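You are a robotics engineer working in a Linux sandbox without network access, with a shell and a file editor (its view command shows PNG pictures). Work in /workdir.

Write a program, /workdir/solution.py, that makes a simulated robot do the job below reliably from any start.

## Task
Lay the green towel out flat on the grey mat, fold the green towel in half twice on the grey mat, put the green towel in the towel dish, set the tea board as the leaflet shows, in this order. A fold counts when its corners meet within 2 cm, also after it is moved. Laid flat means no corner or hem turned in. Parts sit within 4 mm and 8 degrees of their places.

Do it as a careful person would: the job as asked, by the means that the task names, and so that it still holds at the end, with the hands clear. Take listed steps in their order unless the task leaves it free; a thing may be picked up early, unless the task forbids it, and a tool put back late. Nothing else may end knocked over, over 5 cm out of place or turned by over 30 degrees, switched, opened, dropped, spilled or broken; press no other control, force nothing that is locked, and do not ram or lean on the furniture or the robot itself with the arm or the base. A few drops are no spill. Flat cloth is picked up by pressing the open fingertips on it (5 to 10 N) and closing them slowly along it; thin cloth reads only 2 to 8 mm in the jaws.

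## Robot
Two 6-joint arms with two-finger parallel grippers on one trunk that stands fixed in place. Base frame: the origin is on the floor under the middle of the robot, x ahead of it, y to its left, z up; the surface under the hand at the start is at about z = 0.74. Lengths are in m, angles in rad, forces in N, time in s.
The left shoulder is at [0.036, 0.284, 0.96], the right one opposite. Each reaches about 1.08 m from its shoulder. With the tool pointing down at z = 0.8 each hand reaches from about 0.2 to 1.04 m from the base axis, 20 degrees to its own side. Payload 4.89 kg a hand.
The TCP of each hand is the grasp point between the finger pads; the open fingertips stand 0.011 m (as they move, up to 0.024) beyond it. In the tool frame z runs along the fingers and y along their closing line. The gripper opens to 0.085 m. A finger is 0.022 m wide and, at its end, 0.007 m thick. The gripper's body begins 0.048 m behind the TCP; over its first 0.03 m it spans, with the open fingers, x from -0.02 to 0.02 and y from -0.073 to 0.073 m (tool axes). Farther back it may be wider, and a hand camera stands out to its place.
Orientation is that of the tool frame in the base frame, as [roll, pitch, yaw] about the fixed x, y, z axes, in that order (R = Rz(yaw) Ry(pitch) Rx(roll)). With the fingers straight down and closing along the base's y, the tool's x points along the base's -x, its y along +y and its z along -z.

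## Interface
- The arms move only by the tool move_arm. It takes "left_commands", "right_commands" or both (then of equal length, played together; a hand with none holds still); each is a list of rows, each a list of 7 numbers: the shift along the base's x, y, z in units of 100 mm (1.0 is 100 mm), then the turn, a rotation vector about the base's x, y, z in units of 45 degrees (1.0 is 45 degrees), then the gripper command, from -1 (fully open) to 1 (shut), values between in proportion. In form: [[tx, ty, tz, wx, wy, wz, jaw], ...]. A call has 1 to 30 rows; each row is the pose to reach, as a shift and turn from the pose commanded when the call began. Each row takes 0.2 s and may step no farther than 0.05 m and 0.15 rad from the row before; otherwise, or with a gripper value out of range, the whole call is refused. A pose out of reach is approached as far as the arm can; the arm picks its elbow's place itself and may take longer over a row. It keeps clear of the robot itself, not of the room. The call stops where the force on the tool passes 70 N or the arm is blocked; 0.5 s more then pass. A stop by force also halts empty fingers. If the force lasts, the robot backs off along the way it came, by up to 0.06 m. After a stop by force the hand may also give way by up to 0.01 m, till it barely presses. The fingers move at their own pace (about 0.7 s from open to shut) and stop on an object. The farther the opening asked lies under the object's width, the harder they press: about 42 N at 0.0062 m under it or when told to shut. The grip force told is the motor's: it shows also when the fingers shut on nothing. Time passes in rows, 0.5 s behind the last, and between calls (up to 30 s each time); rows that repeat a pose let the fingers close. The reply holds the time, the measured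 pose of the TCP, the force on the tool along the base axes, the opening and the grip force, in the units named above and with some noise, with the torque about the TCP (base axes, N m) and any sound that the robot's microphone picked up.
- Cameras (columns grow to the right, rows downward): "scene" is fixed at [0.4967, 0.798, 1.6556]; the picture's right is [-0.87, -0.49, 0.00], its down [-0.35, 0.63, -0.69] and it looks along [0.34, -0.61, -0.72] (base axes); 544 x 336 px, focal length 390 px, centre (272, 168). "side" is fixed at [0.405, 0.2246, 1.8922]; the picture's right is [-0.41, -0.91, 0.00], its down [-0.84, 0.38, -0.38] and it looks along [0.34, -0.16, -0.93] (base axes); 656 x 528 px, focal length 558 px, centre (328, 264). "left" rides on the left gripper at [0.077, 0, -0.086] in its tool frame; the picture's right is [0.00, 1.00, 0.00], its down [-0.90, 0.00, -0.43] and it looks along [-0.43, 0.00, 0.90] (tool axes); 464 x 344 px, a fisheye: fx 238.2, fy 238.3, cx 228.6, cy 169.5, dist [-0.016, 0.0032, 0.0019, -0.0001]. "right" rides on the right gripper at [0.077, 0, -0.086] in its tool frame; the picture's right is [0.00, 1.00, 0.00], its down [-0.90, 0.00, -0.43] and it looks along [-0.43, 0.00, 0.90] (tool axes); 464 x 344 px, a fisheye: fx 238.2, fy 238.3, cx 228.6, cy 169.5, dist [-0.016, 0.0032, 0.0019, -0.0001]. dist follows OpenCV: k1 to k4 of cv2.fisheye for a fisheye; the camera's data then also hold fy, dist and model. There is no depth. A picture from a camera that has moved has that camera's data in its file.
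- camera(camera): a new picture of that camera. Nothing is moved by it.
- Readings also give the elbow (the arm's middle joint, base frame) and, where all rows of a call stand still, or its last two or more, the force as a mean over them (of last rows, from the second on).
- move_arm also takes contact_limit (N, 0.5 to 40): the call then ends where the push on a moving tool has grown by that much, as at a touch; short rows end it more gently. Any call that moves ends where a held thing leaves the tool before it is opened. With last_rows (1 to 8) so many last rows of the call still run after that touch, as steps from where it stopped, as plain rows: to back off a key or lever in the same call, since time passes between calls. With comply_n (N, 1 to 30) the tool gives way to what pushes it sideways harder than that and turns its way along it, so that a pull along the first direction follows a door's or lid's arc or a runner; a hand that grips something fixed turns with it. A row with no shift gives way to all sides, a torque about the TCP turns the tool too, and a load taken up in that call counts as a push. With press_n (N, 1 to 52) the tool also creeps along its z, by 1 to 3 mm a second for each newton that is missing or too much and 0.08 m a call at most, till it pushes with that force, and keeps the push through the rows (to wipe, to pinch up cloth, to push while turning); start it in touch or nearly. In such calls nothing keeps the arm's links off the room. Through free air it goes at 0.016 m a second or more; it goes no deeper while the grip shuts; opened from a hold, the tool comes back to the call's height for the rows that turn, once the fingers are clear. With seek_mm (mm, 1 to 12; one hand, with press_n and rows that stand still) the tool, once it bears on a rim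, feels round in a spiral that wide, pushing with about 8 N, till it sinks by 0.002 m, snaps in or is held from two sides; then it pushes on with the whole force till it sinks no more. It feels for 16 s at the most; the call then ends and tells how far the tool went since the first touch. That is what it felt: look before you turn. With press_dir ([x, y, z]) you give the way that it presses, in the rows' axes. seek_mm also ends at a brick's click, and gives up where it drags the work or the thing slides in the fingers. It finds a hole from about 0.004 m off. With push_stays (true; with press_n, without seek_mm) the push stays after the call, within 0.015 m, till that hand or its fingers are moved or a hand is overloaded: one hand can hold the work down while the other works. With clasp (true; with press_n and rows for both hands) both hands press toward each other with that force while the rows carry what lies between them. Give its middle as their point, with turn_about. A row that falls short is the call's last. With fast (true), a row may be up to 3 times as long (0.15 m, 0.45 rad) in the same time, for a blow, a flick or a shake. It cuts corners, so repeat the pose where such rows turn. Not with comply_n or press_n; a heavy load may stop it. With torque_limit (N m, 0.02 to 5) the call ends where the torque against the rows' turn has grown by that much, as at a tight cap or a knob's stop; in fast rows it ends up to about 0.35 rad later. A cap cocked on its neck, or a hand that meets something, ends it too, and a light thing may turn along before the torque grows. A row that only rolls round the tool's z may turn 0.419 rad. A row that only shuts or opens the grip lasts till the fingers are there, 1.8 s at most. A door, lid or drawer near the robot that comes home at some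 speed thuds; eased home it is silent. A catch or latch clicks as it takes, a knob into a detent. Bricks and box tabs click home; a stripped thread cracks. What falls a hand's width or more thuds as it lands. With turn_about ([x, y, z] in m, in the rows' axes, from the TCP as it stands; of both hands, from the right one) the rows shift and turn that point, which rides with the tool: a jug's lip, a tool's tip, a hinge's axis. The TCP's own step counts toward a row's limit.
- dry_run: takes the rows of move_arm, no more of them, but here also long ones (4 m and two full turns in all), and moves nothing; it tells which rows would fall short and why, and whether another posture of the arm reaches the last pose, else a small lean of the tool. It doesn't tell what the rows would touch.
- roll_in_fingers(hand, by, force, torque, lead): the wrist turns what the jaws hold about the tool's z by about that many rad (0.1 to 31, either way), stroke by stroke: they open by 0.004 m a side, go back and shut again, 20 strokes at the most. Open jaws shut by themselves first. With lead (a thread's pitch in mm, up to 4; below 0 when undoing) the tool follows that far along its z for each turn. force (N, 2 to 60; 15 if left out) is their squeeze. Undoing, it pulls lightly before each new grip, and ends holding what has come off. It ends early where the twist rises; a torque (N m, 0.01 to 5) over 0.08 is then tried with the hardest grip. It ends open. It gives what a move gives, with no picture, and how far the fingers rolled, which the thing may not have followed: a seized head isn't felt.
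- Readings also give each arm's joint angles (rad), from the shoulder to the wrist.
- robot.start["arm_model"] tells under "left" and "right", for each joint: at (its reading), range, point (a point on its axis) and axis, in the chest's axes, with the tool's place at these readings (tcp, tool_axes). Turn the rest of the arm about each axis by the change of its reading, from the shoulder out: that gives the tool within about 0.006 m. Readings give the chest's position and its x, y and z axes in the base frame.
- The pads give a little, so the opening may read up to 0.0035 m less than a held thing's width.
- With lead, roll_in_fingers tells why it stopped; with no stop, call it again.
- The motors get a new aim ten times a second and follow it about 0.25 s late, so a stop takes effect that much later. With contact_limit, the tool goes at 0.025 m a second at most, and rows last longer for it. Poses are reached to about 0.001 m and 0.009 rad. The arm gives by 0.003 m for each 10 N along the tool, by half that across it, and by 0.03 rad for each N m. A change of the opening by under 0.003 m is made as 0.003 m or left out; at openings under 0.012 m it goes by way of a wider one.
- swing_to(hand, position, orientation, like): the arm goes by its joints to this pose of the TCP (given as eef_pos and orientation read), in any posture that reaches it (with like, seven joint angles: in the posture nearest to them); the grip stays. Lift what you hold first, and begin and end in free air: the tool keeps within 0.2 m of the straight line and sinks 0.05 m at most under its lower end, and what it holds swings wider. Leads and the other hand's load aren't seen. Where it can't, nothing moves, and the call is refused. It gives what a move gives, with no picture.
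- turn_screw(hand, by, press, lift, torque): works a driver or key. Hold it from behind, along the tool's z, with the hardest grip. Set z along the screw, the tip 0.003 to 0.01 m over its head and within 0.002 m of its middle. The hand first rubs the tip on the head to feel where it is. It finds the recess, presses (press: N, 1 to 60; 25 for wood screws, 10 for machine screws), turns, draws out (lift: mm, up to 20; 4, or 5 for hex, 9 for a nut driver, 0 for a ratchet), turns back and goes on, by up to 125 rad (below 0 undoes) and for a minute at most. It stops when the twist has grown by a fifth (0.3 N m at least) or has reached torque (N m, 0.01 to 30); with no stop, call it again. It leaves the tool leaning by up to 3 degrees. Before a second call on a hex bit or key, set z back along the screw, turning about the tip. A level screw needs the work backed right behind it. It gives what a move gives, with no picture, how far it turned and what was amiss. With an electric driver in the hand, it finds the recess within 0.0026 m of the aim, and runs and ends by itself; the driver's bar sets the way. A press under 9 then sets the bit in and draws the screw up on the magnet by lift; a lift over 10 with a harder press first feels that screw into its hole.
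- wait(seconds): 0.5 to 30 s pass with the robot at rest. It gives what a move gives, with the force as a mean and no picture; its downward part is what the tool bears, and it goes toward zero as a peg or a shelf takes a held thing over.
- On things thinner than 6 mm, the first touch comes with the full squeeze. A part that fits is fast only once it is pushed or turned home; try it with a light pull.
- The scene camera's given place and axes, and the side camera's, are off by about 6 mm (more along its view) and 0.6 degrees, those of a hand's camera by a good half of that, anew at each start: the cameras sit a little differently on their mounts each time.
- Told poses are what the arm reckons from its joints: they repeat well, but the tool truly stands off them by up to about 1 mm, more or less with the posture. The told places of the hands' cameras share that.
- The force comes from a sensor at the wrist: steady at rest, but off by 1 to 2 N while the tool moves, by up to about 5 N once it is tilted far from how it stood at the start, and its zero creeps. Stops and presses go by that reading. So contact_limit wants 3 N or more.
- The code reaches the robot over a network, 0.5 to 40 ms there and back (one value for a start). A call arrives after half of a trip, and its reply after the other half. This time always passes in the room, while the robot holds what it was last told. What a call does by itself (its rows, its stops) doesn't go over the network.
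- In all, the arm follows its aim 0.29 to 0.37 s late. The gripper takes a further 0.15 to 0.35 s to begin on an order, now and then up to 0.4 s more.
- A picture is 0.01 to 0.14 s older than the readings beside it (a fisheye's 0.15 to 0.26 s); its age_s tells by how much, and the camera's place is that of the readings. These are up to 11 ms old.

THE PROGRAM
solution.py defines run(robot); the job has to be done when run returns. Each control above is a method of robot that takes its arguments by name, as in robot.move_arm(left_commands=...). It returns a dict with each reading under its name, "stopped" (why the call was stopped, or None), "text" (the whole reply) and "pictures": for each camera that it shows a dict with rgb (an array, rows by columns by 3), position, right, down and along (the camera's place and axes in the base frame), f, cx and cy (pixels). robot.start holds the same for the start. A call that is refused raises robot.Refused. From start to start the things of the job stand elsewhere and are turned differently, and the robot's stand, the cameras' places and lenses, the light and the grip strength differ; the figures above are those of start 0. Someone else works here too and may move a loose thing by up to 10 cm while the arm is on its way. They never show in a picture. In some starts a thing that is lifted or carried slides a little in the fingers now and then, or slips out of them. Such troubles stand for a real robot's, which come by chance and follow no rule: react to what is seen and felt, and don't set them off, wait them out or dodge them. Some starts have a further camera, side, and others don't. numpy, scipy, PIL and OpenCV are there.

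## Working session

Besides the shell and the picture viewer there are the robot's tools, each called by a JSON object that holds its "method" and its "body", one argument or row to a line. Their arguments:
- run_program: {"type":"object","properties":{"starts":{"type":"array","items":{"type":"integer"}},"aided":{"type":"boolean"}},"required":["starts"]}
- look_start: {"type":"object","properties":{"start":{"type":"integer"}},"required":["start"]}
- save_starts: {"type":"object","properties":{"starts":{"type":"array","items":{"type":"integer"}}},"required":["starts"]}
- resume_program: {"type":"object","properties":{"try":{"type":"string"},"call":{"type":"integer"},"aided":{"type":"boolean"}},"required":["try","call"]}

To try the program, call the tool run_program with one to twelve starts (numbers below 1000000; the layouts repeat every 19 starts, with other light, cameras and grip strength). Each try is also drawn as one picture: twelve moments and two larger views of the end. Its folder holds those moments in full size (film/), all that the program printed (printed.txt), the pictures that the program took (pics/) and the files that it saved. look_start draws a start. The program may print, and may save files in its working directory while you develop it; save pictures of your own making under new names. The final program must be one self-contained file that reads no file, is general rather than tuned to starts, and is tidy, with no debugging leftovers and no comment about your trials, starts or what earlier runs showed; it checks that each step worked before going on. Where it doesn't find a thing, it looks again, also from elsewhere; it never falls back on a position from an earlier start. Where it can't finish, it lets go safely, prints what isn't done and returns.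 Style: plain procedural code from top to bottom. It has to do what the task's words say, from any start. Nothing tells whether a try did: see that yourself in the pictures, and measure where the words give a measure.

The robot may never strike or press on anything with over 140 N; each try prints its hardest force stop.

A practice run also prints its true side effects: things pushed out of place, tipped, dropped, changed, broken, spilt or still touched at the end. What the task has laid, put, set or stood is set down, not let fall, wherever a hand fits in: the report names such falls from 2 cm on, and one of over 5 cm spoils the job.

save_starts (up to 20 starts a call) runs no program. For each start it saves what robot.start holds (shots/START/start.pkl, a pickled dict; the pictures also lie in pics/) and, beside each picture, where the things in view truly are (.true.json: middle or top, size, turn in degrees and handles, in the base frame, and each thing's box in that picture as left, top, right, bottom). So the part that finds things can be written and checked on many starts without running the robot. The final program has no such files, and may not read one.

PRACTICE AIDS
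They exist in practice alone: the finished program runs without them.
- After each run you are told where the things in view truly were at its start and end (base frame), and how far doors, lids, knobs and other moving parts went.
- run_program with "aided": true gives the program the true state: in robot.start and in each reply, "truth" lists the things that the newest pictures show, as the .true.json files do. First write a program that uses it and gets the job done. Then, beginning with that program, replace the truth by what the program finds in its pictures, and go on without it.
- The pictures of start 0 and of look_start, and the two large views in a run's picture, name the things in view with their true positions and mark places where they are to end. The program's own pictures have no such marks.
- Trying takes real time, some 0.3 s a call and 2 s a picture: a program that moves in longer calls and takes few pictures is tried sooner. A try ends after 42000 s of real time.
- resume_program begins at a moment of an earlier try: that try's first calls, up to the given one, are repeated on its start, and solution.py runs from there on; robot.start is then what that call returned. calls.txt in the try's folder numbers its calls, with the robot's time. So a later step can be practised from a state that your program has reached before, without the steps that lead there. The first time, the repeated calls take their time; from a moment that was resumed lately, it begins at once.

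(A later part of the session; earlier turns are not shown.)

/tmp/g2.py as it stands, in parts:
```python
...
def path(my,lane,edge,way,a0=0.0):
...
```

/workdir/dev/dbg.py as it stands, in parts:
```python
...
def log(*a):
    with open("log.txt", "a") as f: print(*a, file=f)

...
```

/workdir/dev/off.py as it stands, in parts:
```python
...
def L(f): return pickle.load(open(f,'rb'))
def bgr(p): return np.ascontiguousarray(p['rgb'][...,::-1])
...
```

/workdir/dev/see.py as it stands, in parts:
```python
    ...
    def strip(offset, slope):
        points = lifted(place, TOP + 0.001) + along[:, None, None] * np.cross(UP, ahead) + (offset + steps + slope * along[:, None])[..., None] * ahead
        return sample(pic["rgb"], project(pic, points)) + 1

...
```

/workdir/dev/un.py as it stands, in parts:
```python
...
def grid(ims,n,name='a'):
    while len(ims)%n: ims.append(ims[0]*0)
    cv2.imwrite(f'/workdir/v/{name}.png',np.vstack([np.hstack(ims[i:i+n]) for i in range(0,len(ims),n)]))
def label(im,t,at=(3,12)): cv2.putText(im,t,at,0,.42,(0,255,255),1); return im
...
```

View /workdir/v/a.png

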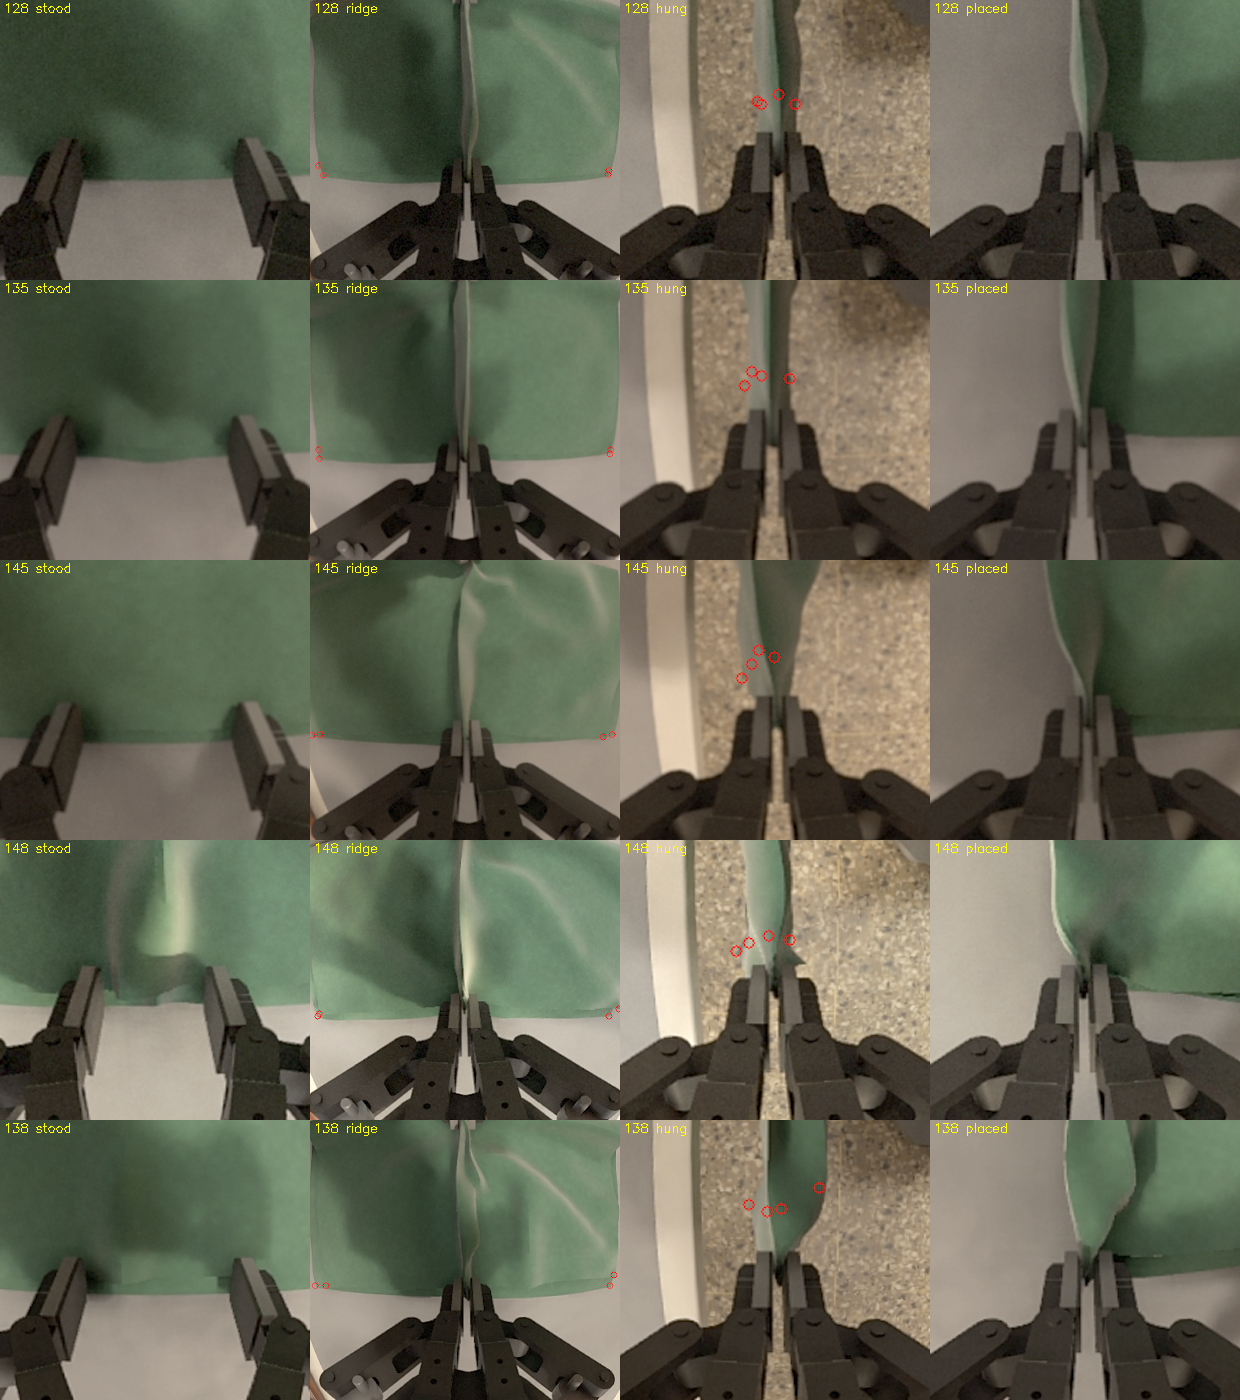

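```bash
cd /workdir && cat > /tmp/o1.py <<'E'
import sys,glob,re,ast,numpy as np
rows=[]
for run in sys.argv[1:]:
  for d in sorted(glob.glob(f'/workdir/runs/{run}_start*')):
    cur=None
    for l in open(d+'/log.txt'):
        m=re.match(r'\s+towel (\w+) open \S+ own (\[\[.*\]\]) top (\S+)',l)
        if l.startswith('RESULT') and 'r' in l[7:]: w=[float(x)*1000 for x in re.findall(r'[\d.]+',l)]
        if m:
            c=np.array(ast.literal_eval(m[2]))*1000
            if m[1] in('walk','smooth'): o=[int(np.argmax(c@v)) for v in ([1,-1,0],[-1,-1,0],[-1,1,0],[1,1,0])]; cur=None
            if m[1] in('two','dish'): cur=dict(s=run+':'+d.split('start')[1],n=m[1],c=c[o],top=float(m[3]),w=w); rows.append(cur)
        if cur and l.startswith('FOLDED') and 'sides' not in cur: cur['sides']=[float(x)*1000 for x in re.findall(r'[\d.]+',l)[:3]]
        if cur and 'splay left' in l and 'sp' not in cur: cur['sp']=[float(x) for x in re.findall(r'-?[\d.]+',l)]
for n in('two','dish'):
  print(n,'   bite | Lx Ly blunt top | x of B I1 I2 T | y | spread | seen')
  R=[r for r in rows if r['n']==n and 'sides' in r and np.ptp(r['c'],axis=0).max()<50]
  for r in sorted(R,key=lambda r:np.linalg.norm(r['c'][:,None]-r['c'],axis=-1).max()):
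    c=r['c']; f=lambda v:' '.join('%3.0f'%x for x in v)
    print('%-8s'%r['s'],'%.1f'%r['w'][0],'|',f(r['sides']),'%.0f'%(r['top']*1000-740),'|',f(c[:,0]-c[:,0].min()),'|',f(c[:,1].max()-c[:,1]),'| %.0f |'%np.linalg.norm(c[:,None]-c,axis=-1).max(),f(r.get('sp',[])))
E
python3 /tmp/o1.py 068 075 079 085 087
```

```text
two    bite | Lx Ly blunt top | x of B I1 I2 T | y | spread | seen
079:126  4.4 | 161 156   4 17 |   8   1   0   3 |   5   4   0   4 | 10 |  -2   1  -1   1
079:128  4.8 | 162 161   8 26 |   9   2   0   0 |   6   0   5   9 | 13 |  -3   7  -6  -1
068:65   3.2 | 156 158   9 29 |   7   5   2   0 |  11   0   5  12 | 13 | 
068:66   4.3 | 161 157  14 20 |  13   5   0   3 |   3   0   3   3 | 13 | 
079:120  4.8 | 163 159   5 23 |   9   3   0   3 |  10  12   0   0 | 13 |  -1  -1  -3   1
079:119  3.9 | 163 160  11 27 |   6   0   0   0 |   6   0   3  13 | 14 |  -2  11  -3   0
068:58   4.3 | 162 161   7 21 |   7   3   0   4 |  12  13   8   0 | 14 | 
079:118  3.2 | 163 159  13 32 |   6   0   0   2 |   9   9   0  11 | 14 |  -2  10  -1   2
068:67   4.1 | 164 156   7 16 |  10   0   0   4 |   0   2   2   9 | 14 | 
075:78   3.6 | 163 158  10 19 |   9   1   1   0 |   4   1   0  13 | 14 | 
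079:131  3.6 | 166 161  20 34 |  14   5   0   4 |   0   4   2   0 | 14 |  -2   1  -2   3
079:122  2.7 | 162 158  12 25 |  14   5   0   4 |   4   0   4   5 | 14 |  -6  -2  -3   3
075:79   3.5 | 162 160   9 24 |  13   5   0   4 |  12   0   6   8 | 15 | 
079:130  4.1 | 162 158   9 21 |  13   2   0   1 |   3   3   0   4 | 15 |  -1   4  -3   2
068:62   3.6 | 163 159   9 21 |  13   3   0   2 |   1   0   8   7 | 15 | 
075:82   2.9 | 166 157  10 18 |  15   0   1   9 |   0   3   3   2 | 15 | 
068:61   4.7 | 165 156   6 16 |  14   6   0   4 |   0   0   5   3 | 15 | 
079:128  3.2 | 162 162   7 31 |  10   3   0   2 |  12   0   1  15 | 16 |  -3  15  -3  -1
068:74   3.8 | 160 160  12 31 |  15   2   0   2 |   8   0   3   7 | 16 | 
085:128  2.9 | 163 155  10 23 |  16   1   0   6 |   1   1   0   1 | 16 |  -3  -0  -2   4
079:118  4.0 | 165 158  16 26 |  15   5   0   5 |   7   7   2   0 | 16 |  -2  -2  -1   5
068:59   2.7 | 161 160  11 24 |  10   2   0   5 |   4   0   1  16 | 17 | 
079:130  3.2 | 164 158   9 29 |  15   5   0   1 |   9   0   2  12 | 17 |  -4  10  -2   1
079:118  4.0 | 164 157   7 23 |  16   2   0   5 |   2   0   6   8 | 17 |  -1   7  -3   3
075:80   3.6 | 166 162   8 25 |  13   1   0   4 |  13  14   8   0 | 17 | 
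079:116  3.2 | 166 163   9 18 |  11   1   0   2 |   2   0   0  15 | 17 |  -1  14  -2   1
079:115  3.6 | 166 159   9 24 |  12   0   0   1 |   0   0   0  10 | 18 |  -2   9  -2   2
079:114  2.8 | 165 161  10 19 |  15   1   0   3 |   2   0   1  14 | 18 |  -2  12  -3   3
085:137  4.1 | 166 159  12 24 |  18   0   0  14 |   2   1   7   0 | 19 |  -1  -0  -2  12
085:138  2.9 | 169 160  13 26 |  19   1   0  14 |   3   1   2   0 | 19 |  -2   3  -3  15
087:128  3.5 | 168 158  12 20 |  20   0   1  11 |   3   3  10   0 | 20 |  -4  -2  -1  12
085:136  2.9 | 169 163  13 24 |  17   0   0  13 |   0   1   6   4 | 21 |  -2   4  -3  14
087:135  4.2 | 168 153  13 25 |  17   0   0  13 |   0  12  11   7 | 21 | -12  -5  -2  13
087:138  4.0 | 158 156   7 23 |  20   0   1   2 |   0   1   1  10 | 21 |  -1   8  -2   4
079:128  2.9 | 156 159   7 30 |  11   3   3   0 |  20   0  12  14 | 22 |  -1  13  -4   4
075:86   3.2 | 165 162  10 21 |  14   3   0   3 |   0   0   1  18 | 22 | 
079:128  3.2 | 160 162  11 31 |  10   2   1   0 |  20   0  16  20 | 22 |  -2  19  -3   4
079:114  3.2 | 165 159  11 20 |  14   0   0   0 |   1   0   1  18 | 23 |  -2  18  -2   4
079:118  2.7 | 170 161  11 33 |  20   0   0  12 |   0   8  11   1 | 23 |  -9  -2  -2  13
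087:145  3.1 | 164 157  14 25 |  18   2   0  16 |   0   5  15  12 | 24 |  -7   6  -3  13
085:135  3.0 | 170 158  17 25 |  26   5   0  15 |   0   1   7  14 | 27 |  -1  10  -7  11
087:148  0.0 | 167 161   9 21 |  28   3   0   4 |   0   7  15  12 | 32 |  -7   6  -6   3
075:81   2.8 | 157 167  12 24 |   1   8   5   0 |  34   0  14  27 | 35 | 
079:117  1.9 | 160 165  11 26 |   4   3   4   0 |  35   2   0   9 | 36 |  -4   4  -5  -1
079:114  2.4 | 166 163  10 23 |  46   8   2   0 |   0   4  13  25 | 53 |  -1  24  -8  -2
dish    bite | Lx Ly blunt top | x of B I1 I2 T | y | spread | seen
079:126  4.4 | 158 151   7 29 |   5   0   0   4 |   0   3   2   4 | 6 |  -3  -3  -2  -2
085:128  2.9 | 161 153  11 32 |   9   1   0   7 |   0   2   3   4 | 10 |  -4   0  -2   5
079:120  4.8 | 167 152   8 34 |   8   2   0   4 |   8  10   2   0 | 11 |  -2  -2  -3  -2
079:131  3.6 | 170 160  12 42 |  11   4   0   0 |   0   9   3   1 | 11 |  -4  -0  -2  -2
075:82   2.9 | 160 153   6 30 |   9   1   0   8 |   0   4   7   6 | 12 | 
079:122  2.7 | 163 153  12 31 |  11   3   0   5 |   0   0   5   4 | 12 |  -3   1  -5   0
079:118  3.2 | 161 155  10 34 |   5   0   2   4 |   5   8   0   7 | 13 |  -2   5  -3   3
079:130  4.1 | 163 153   5 28 |  10   0   0   3 |   0   5   3   6 | 13 |  -6   3  -3   1
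068:74   5.1 | 157 154  10 34 |   9   5   0   1 |   9   0   3   7 | 13 | 
075:79   3.5 | 157 159  14 42 |  10   2   0   5 |   4   0  13  11 | 14 | 
068:59   4.4 | 145 152  14 39 |   6   0   1   3 |   0   5   3  14 | 14 | 
079:130  3.2 | 159 152   7 31 |  11   5   1   0 |   0   0   4   9 | 14 | 
079:115  3.6 | 152 145   9 36 |   5   0   1   1 |   0   7   6  12 | 14 |  -1  10  -6  -0
079:118  4.0 | 170 157  10 36 |  12   1   0   4 |   1   4   1   0 | 15 | 
079:116  3.2 | 159 151   7 32 |   5   0   0   1 |   0   3   5  15 | 16 |  -2  13  -5  -1
079:119  3.9 | 158 154   7 27 |   5   0   0   0 |   0   0   4  14 | 16 |  -1  14  -4   2
068:62   12.0 | 152 148  17 38 |  11   6   3   0 |   2   0   7   1 | 18 | 
075:80   3.6 | 162 158  13 30 |  13   1   0   4 |   0   4  12   6 | 18 | 
079:118  4.0 | 160 157  14 34 |  12   2   0   4 |   0   4  13  14 | 18 | 
068:67   4.8 | 149 150  12 40 |  10   5   0  10 |   2  13   4   0 | 18 | 
085:137  4.1 | 165 157  14 34 |  17   2   0  12 |   0   0   7   3 | 18 |  -7  -2  -5   7
079:128  4.8 | 155 163  12 39 |   6   0   0   3 |   2   0  15  18 | 19 |  -4  17  -3   6
075:78   3.6 | 156 156   6 31 |   4   0   0   1 |   0   3   5  18 | 19 | 
075:86   3.2 | 160 155   6 26 |   8   1   0   1 |   0   3   5  17 | 19 | 
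079:114  2.8 | 163 155   9 30 |  10   1   0   2 |   0   5   9  17 | 20 |  -6   9  -2  -2
085:136  2.9 | 166 158  13 31 |  17   3   0   8 |   1   0   7   5 | 20 |  -4   4  -3   6
068:58   4.9 | 156 155  12 43 |  12   4   0  13 |   9  11  11   0 | 22 | 
085:138  2.9 | 172 155   7 28 |  23   3   0  10 |   1   0   1   0 | 23 |  -5   4  -2  10
079:128  2.9 | 157 161  10 41 |  13   0   3   2 |   2   0  18  17 | 25 |  -2  16  -1   7
079:117  1.9 | 159 157  11 32 |   5   0   2   8 |  29   0   3   2 | 29 |  -1   2  -2   6
068:61   5.1 | 152 146  15 40 |  11  10  22   0 |  10   0   3   7 | 31 | 
075:81   2.8 | 156 167  15 35 |   0  12   8   6 |  24   0  18  28 | 31 | 
085:135  3.0 | 165 162  14 39 |  26   6   0  13 |   0   2  23  26 | 35 |  -6  21  -5   9
```

```bash
cd /workdir && cat > /tmp/b4.py <<'E'
exec(open('/workdir/dev/un.py').read())
ims=[]
for d in sorted(glob.glob('/workdir/runs/0[678]*_start*')):
    if not os.path.exists(d+'/log.txt') or int(d.split('/')[-1][:3]) not in (68,75,79,85,86): continue
    w=None
    for l in open(d+'/log.txt'):
        if l.startswith('RESULT'): w=[float(x)*1000 for x in re.findall(r'[\d.]+',l)]
        if 'hem end' in l: b=l.split()[6]
        m=re.search(r'towel (hem|stood|lifted).* k(\d+)',l)
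        if m:
            globals()[m[1]+'_']=f'{d}/k{int(m[2]):03d}_left_{m[1]}.pkl'
            if m[1]=='lifted' and w[0]<float(sys.argv[1]):
                for n,f in(('stood',stood_),('lifted',lifted_)):
                    p=L(f); im=bgr(p)[90:270,130:330]; im=cv2.resize(im,(310,280),interpolation=cv2.INTER_CUBIC)
                    ims.append(label(np.clip(255*(im/255.)**.6,0,255).astype(np.uint8),d.split('/')[-1]+' %.1f bare %s'%(w[0],b)))
grid(ims,4)
E
rm -f v/a.png; python3 /tmp/b4.py 2.65
```

```text
(no output)
```

View /workdir/v/a.png

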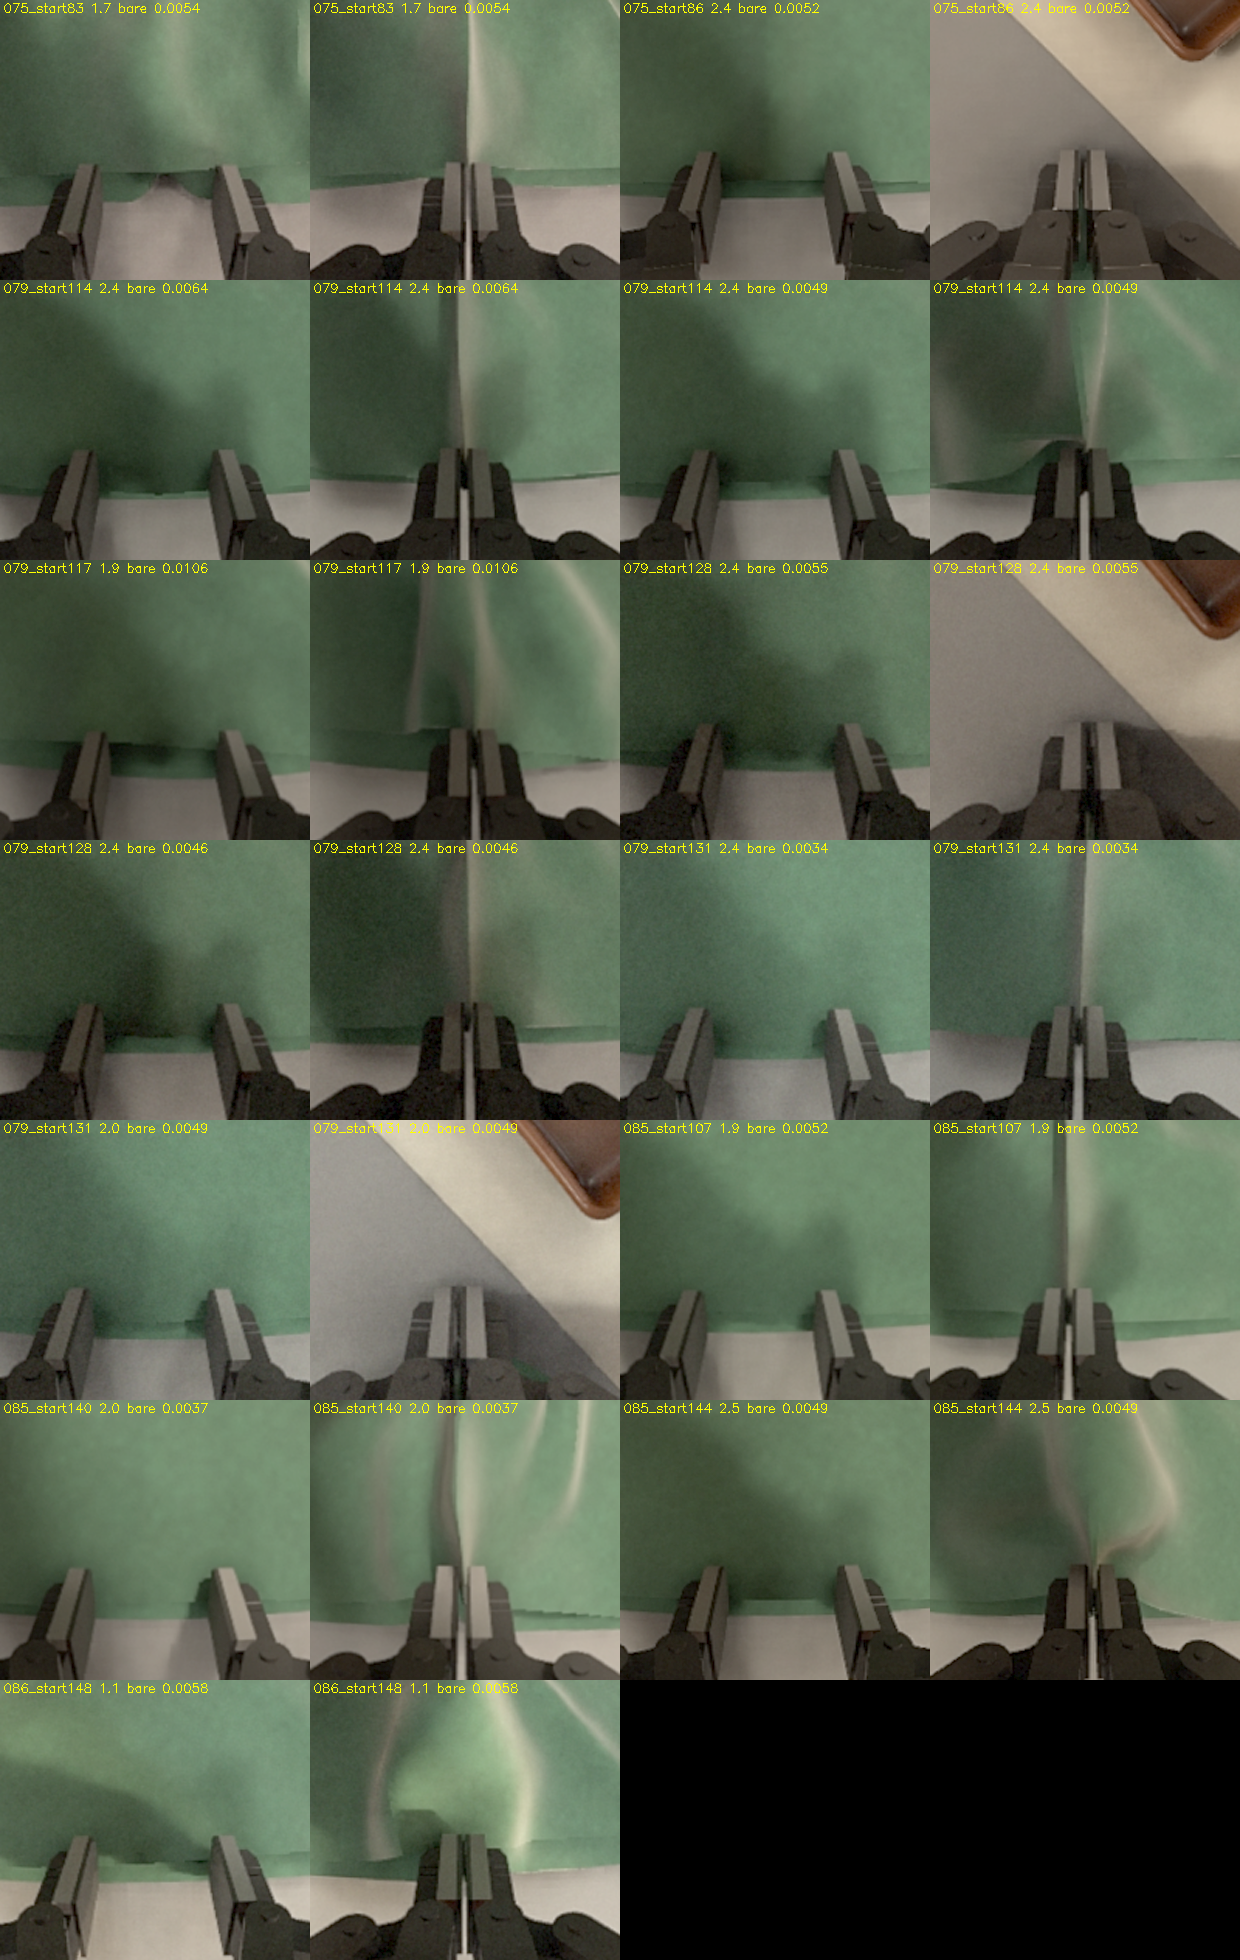

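```bash
cd /workdir && cat > /tmp/b5.py <<'E'
import sys,glob,re,ast,numpy as np
for run in sys.argv[1:]:
  for d in sorted(glob.glob(f'/workdir/runs/{run}_start*')):
    cur=None; rows=[]
    for l in open(d+'/log.txt'):
        m=re.match(r'\s+towel (\w+) open \S+ own (\[\[.*\]\])',l)
        if m:
            c=np.array(ast.literal_eval(m[2]))*1000
            if m[1] in('walk','smooth'): o=[int(np.argmax(c@v)) for v in ([1,-1,0],[-1,-1,0],[-1,1,0],[1,1,0])]; cur=None
            if m[1]=='staggered': cur={'w':[]}; rows.append(cur)
            if cur is not None: cur.setdefault('lifted' if m[1]=='ridge' else m[1],c[o])
        if cur is not None:
            if 'hem end' in l: cur['bare']=l.split()[6]
            if l.startswith('RESULT') and 'hung' not in cur: cur['w'].append([round(float(x)*1000,1) for x in re.findall(r'[\d.]+',l)])
            if l.startswith('TROUBLE'): cur['t']=l[8:50].strip(); cur=None
    for c in rows:
        if not c['w'] or 'lifted' not in c: continue
        bad='two' not in c or np.ptp(c['two'],axis=0).max()>26
        if not bad and c['w'][0][0]>2.6: continue
        f=lambda v:' '.join('%4.0f'%x for x in v)
        print(d[-12:],c['bare'],c['w'],'draw',f((c['lifted']-c['staggered'])[:,1]*[1,1,-1,-1]),'| hung z',f(c['hung'][:,2]-700) if 'hung' in c else '','y',f(c['hung'][:,1]-c['hung'][:,1].max()) if 'hung' in c else '',c.get('t',''))
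E
python3 /tmp/b5.py 068 075 079 085
```

```text
/068_start68 0.0030 [[2.7, 2.7]] draw   17   20   16   21 | hung z    6   42   43    8 y   -9  -92 -117    0 the corners of the folded towel do not mee
/075_start81 0.0070 [[2.8, 2.8]] draw   20   19   17   15 | hung z   -7    1   -5   -8 y  -39    0  -20  -35 the cup does not sit in its place
/075_start83 0.0054 [[0.0, 2.0], [1.7]] draw   31   22    7    5 | hung z  y  an arm fell short
/075_start88 0.0060 [[3.3, 2.9]] draw   22   20   19   18 | hung z  y  an arm fell short
079_start114 0.0064 [[2.4, 2.4]] draw   14    5    5   19 | hung z    3  -78  -64    0 y  -10 -190 -203    0 the corners of the folded towel do not mee
079_start114 0.0049 [[2.4, 2.4]] draw   24   19   21   19 | hung z   46    3   -2   -1 y   -9    0  -16  -26 the loose corners of the folded towel do n
079_start117 0.0106 [[1.9, 2.9]] draw   17   18   16   17 | hung z   -2   -2   -2   -3 y  -42   -2    0  -18 
079_start128 0.0046 [[2.4, 2.4]] draw   21   15   18   21 | hung z   17  -71  -67    7 y   -5 -135 -165    0 the corners of the folded towel do not mee
079_start131 0.0034 [[2.4, 2.0]] draw   19   14   20   19 | hung z    9   47   42    0 y  -10  -77 -149    0 the corners of the folded towel do not mee
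085_start107 0.0052 [[1.9, 2.2]] draw   13    8    3   10 | hung z  y  only one layer of the folded towel was pin
085_start140 0.0037 [[2.0, 2.5]] draw   28   20   15   13 | hung z  y  only one layer of the folded towel was pin
085_start144 0.0049 [[2.5, 1.9]] draw   14   15   18   18 | hung z  y  only one layer of the folded towel was pin
```

```bash
cd /workdir && cat > /tmp/o2.py <<'E'
import sys,glob,re,ast,numpy as np
rows=[]
for run in sys.argv[1:]:
  for d in sorted(glob.glob(f'/workdir/runs/{run}_start*')):
    cur=None
    for l in open(d+'/log.txt'):
        m=re.match(r'\s+towel (\w+) open \S+ own (\[\[.*\]\]) top (\S+)',l)
        if m:
            c=np.array(ast.literal_eval(m[2]))*1000
            if m[1] in('walk','smooth'): o=[int(np.argmax(c@v)) for v in ([1,-1,0],[-1,-1,0],[-1,1,0],[1,1,0])]; cur=None
            if m[1]=='one': cur=dict(s=run+':'+d.split('start')[1],c=c[o]); rows.append(cur)
            if m[1]=='two' and cur: cur['two']=np.linalg.norm(c[:,None]-c,axis=-1).max()
        if cur and l.startswith('FOLDED') and 'sides' not in cur: cur['sides']=[float(x)*1000 for x in re.findall(r'[\d.]+',l)[:3]]
R=[r for r in rows if 'sides' in r]
A=np.array([r['sides'] for r in R]); print(len(R),np.percentile(A,[5,25,50,75,95],axis=0).T)
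for r in R:
    c=r['c']; e=max(np.linalg.norm((c[0]-c[1])[:2]),np.linalg.norm((c[3]-c[2])[:2])); s=r['sides']
    if e>9 or abs(s[0]-158)>3.5 or abs(s[1]-315)>3.5 or s[2]>9: print(r['s'],s,(c[0]-c[1])[:2].round(),(c[3]-c[2])[:2].round(),round(r.get('two',0)))
E
python3 /tmp/o2.py 068 075 079 085 086 087
```

```text
83 [[156.  157.  158.  159.  161. ]
 [313.  315.  316.  317.  321.8]
 [  3.    4.    6.    7.   13.8]]
075:79 [157.0, 311.0, 6.0] [-10.  15.] [3. 3.] 15
075:82 [158.0, 313.0, 7.0] [9. 2.] [1. 3.] 15
075:83 [157.0, 318.0, 15.0] [-10.  41.] [0. 0.] 0
075:83 [155.0, 317.0, 11.0] [-9. 29.] [1. 7.] 0
075:83 [156.0, 316.0, 17.0] [-5. 50.] [5. 0.] 0
075:83 [157.0, 317.0, 9.0] [-1. 12.] [1. 7.] 0
075:92 [164.0, 326.0, 12.0] [37. 20.] [-1. 21.] 0
075:92 [162.0, 326.0, 15.0] [35. 20.] [-1. 19.] 0
075:92 [161.0, 328.0, 16.0] [40. 21.] [ 3. 20.] 0
075:92 [162.0, 324.0, 14.0] [36. 19.] [-4. 13.] 0
079:114 [159.0, 318.0, 6.0] [-8. 12.] [2. 3.] 53
079:115 [160.0, 318.0, 10.0] [ 1. -1.] [0. 0.] 18
079:116 [161.0, 322.0, 11.0] [5. 4.] [1. 4.] 17
079:117 [158.0, 311.0, 8.0] [-2.  5.] [2. 5.] 36
079:118 [159.0, 319.0, 3.0] [2. 0.] [1. 2.] 14
079:120 [156.0, 311.0, 6.0] [0. 2.] [3. 1.] 13
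079:122 [157.0, 315.0, 6.0] [-3. 10.] [2. 2.] 14
079:128 [157.0, 314.0, 3.0] [-1.  2.] [8. 6.] 22
086:145 [153.0, 317.0, 7.0] [36. 18.] [-2. 14.] 0
086:150 [157.0, 318.0, 8.0] [-16.  24.] [2. 1.] 0
086:153 [158.0, 316.0, 10.0] [ 1. -2.] [ 2. -2.] 0
087:150 [160.0, 320.0, 12.0] [8. 9.] [0. 7.] 182
```

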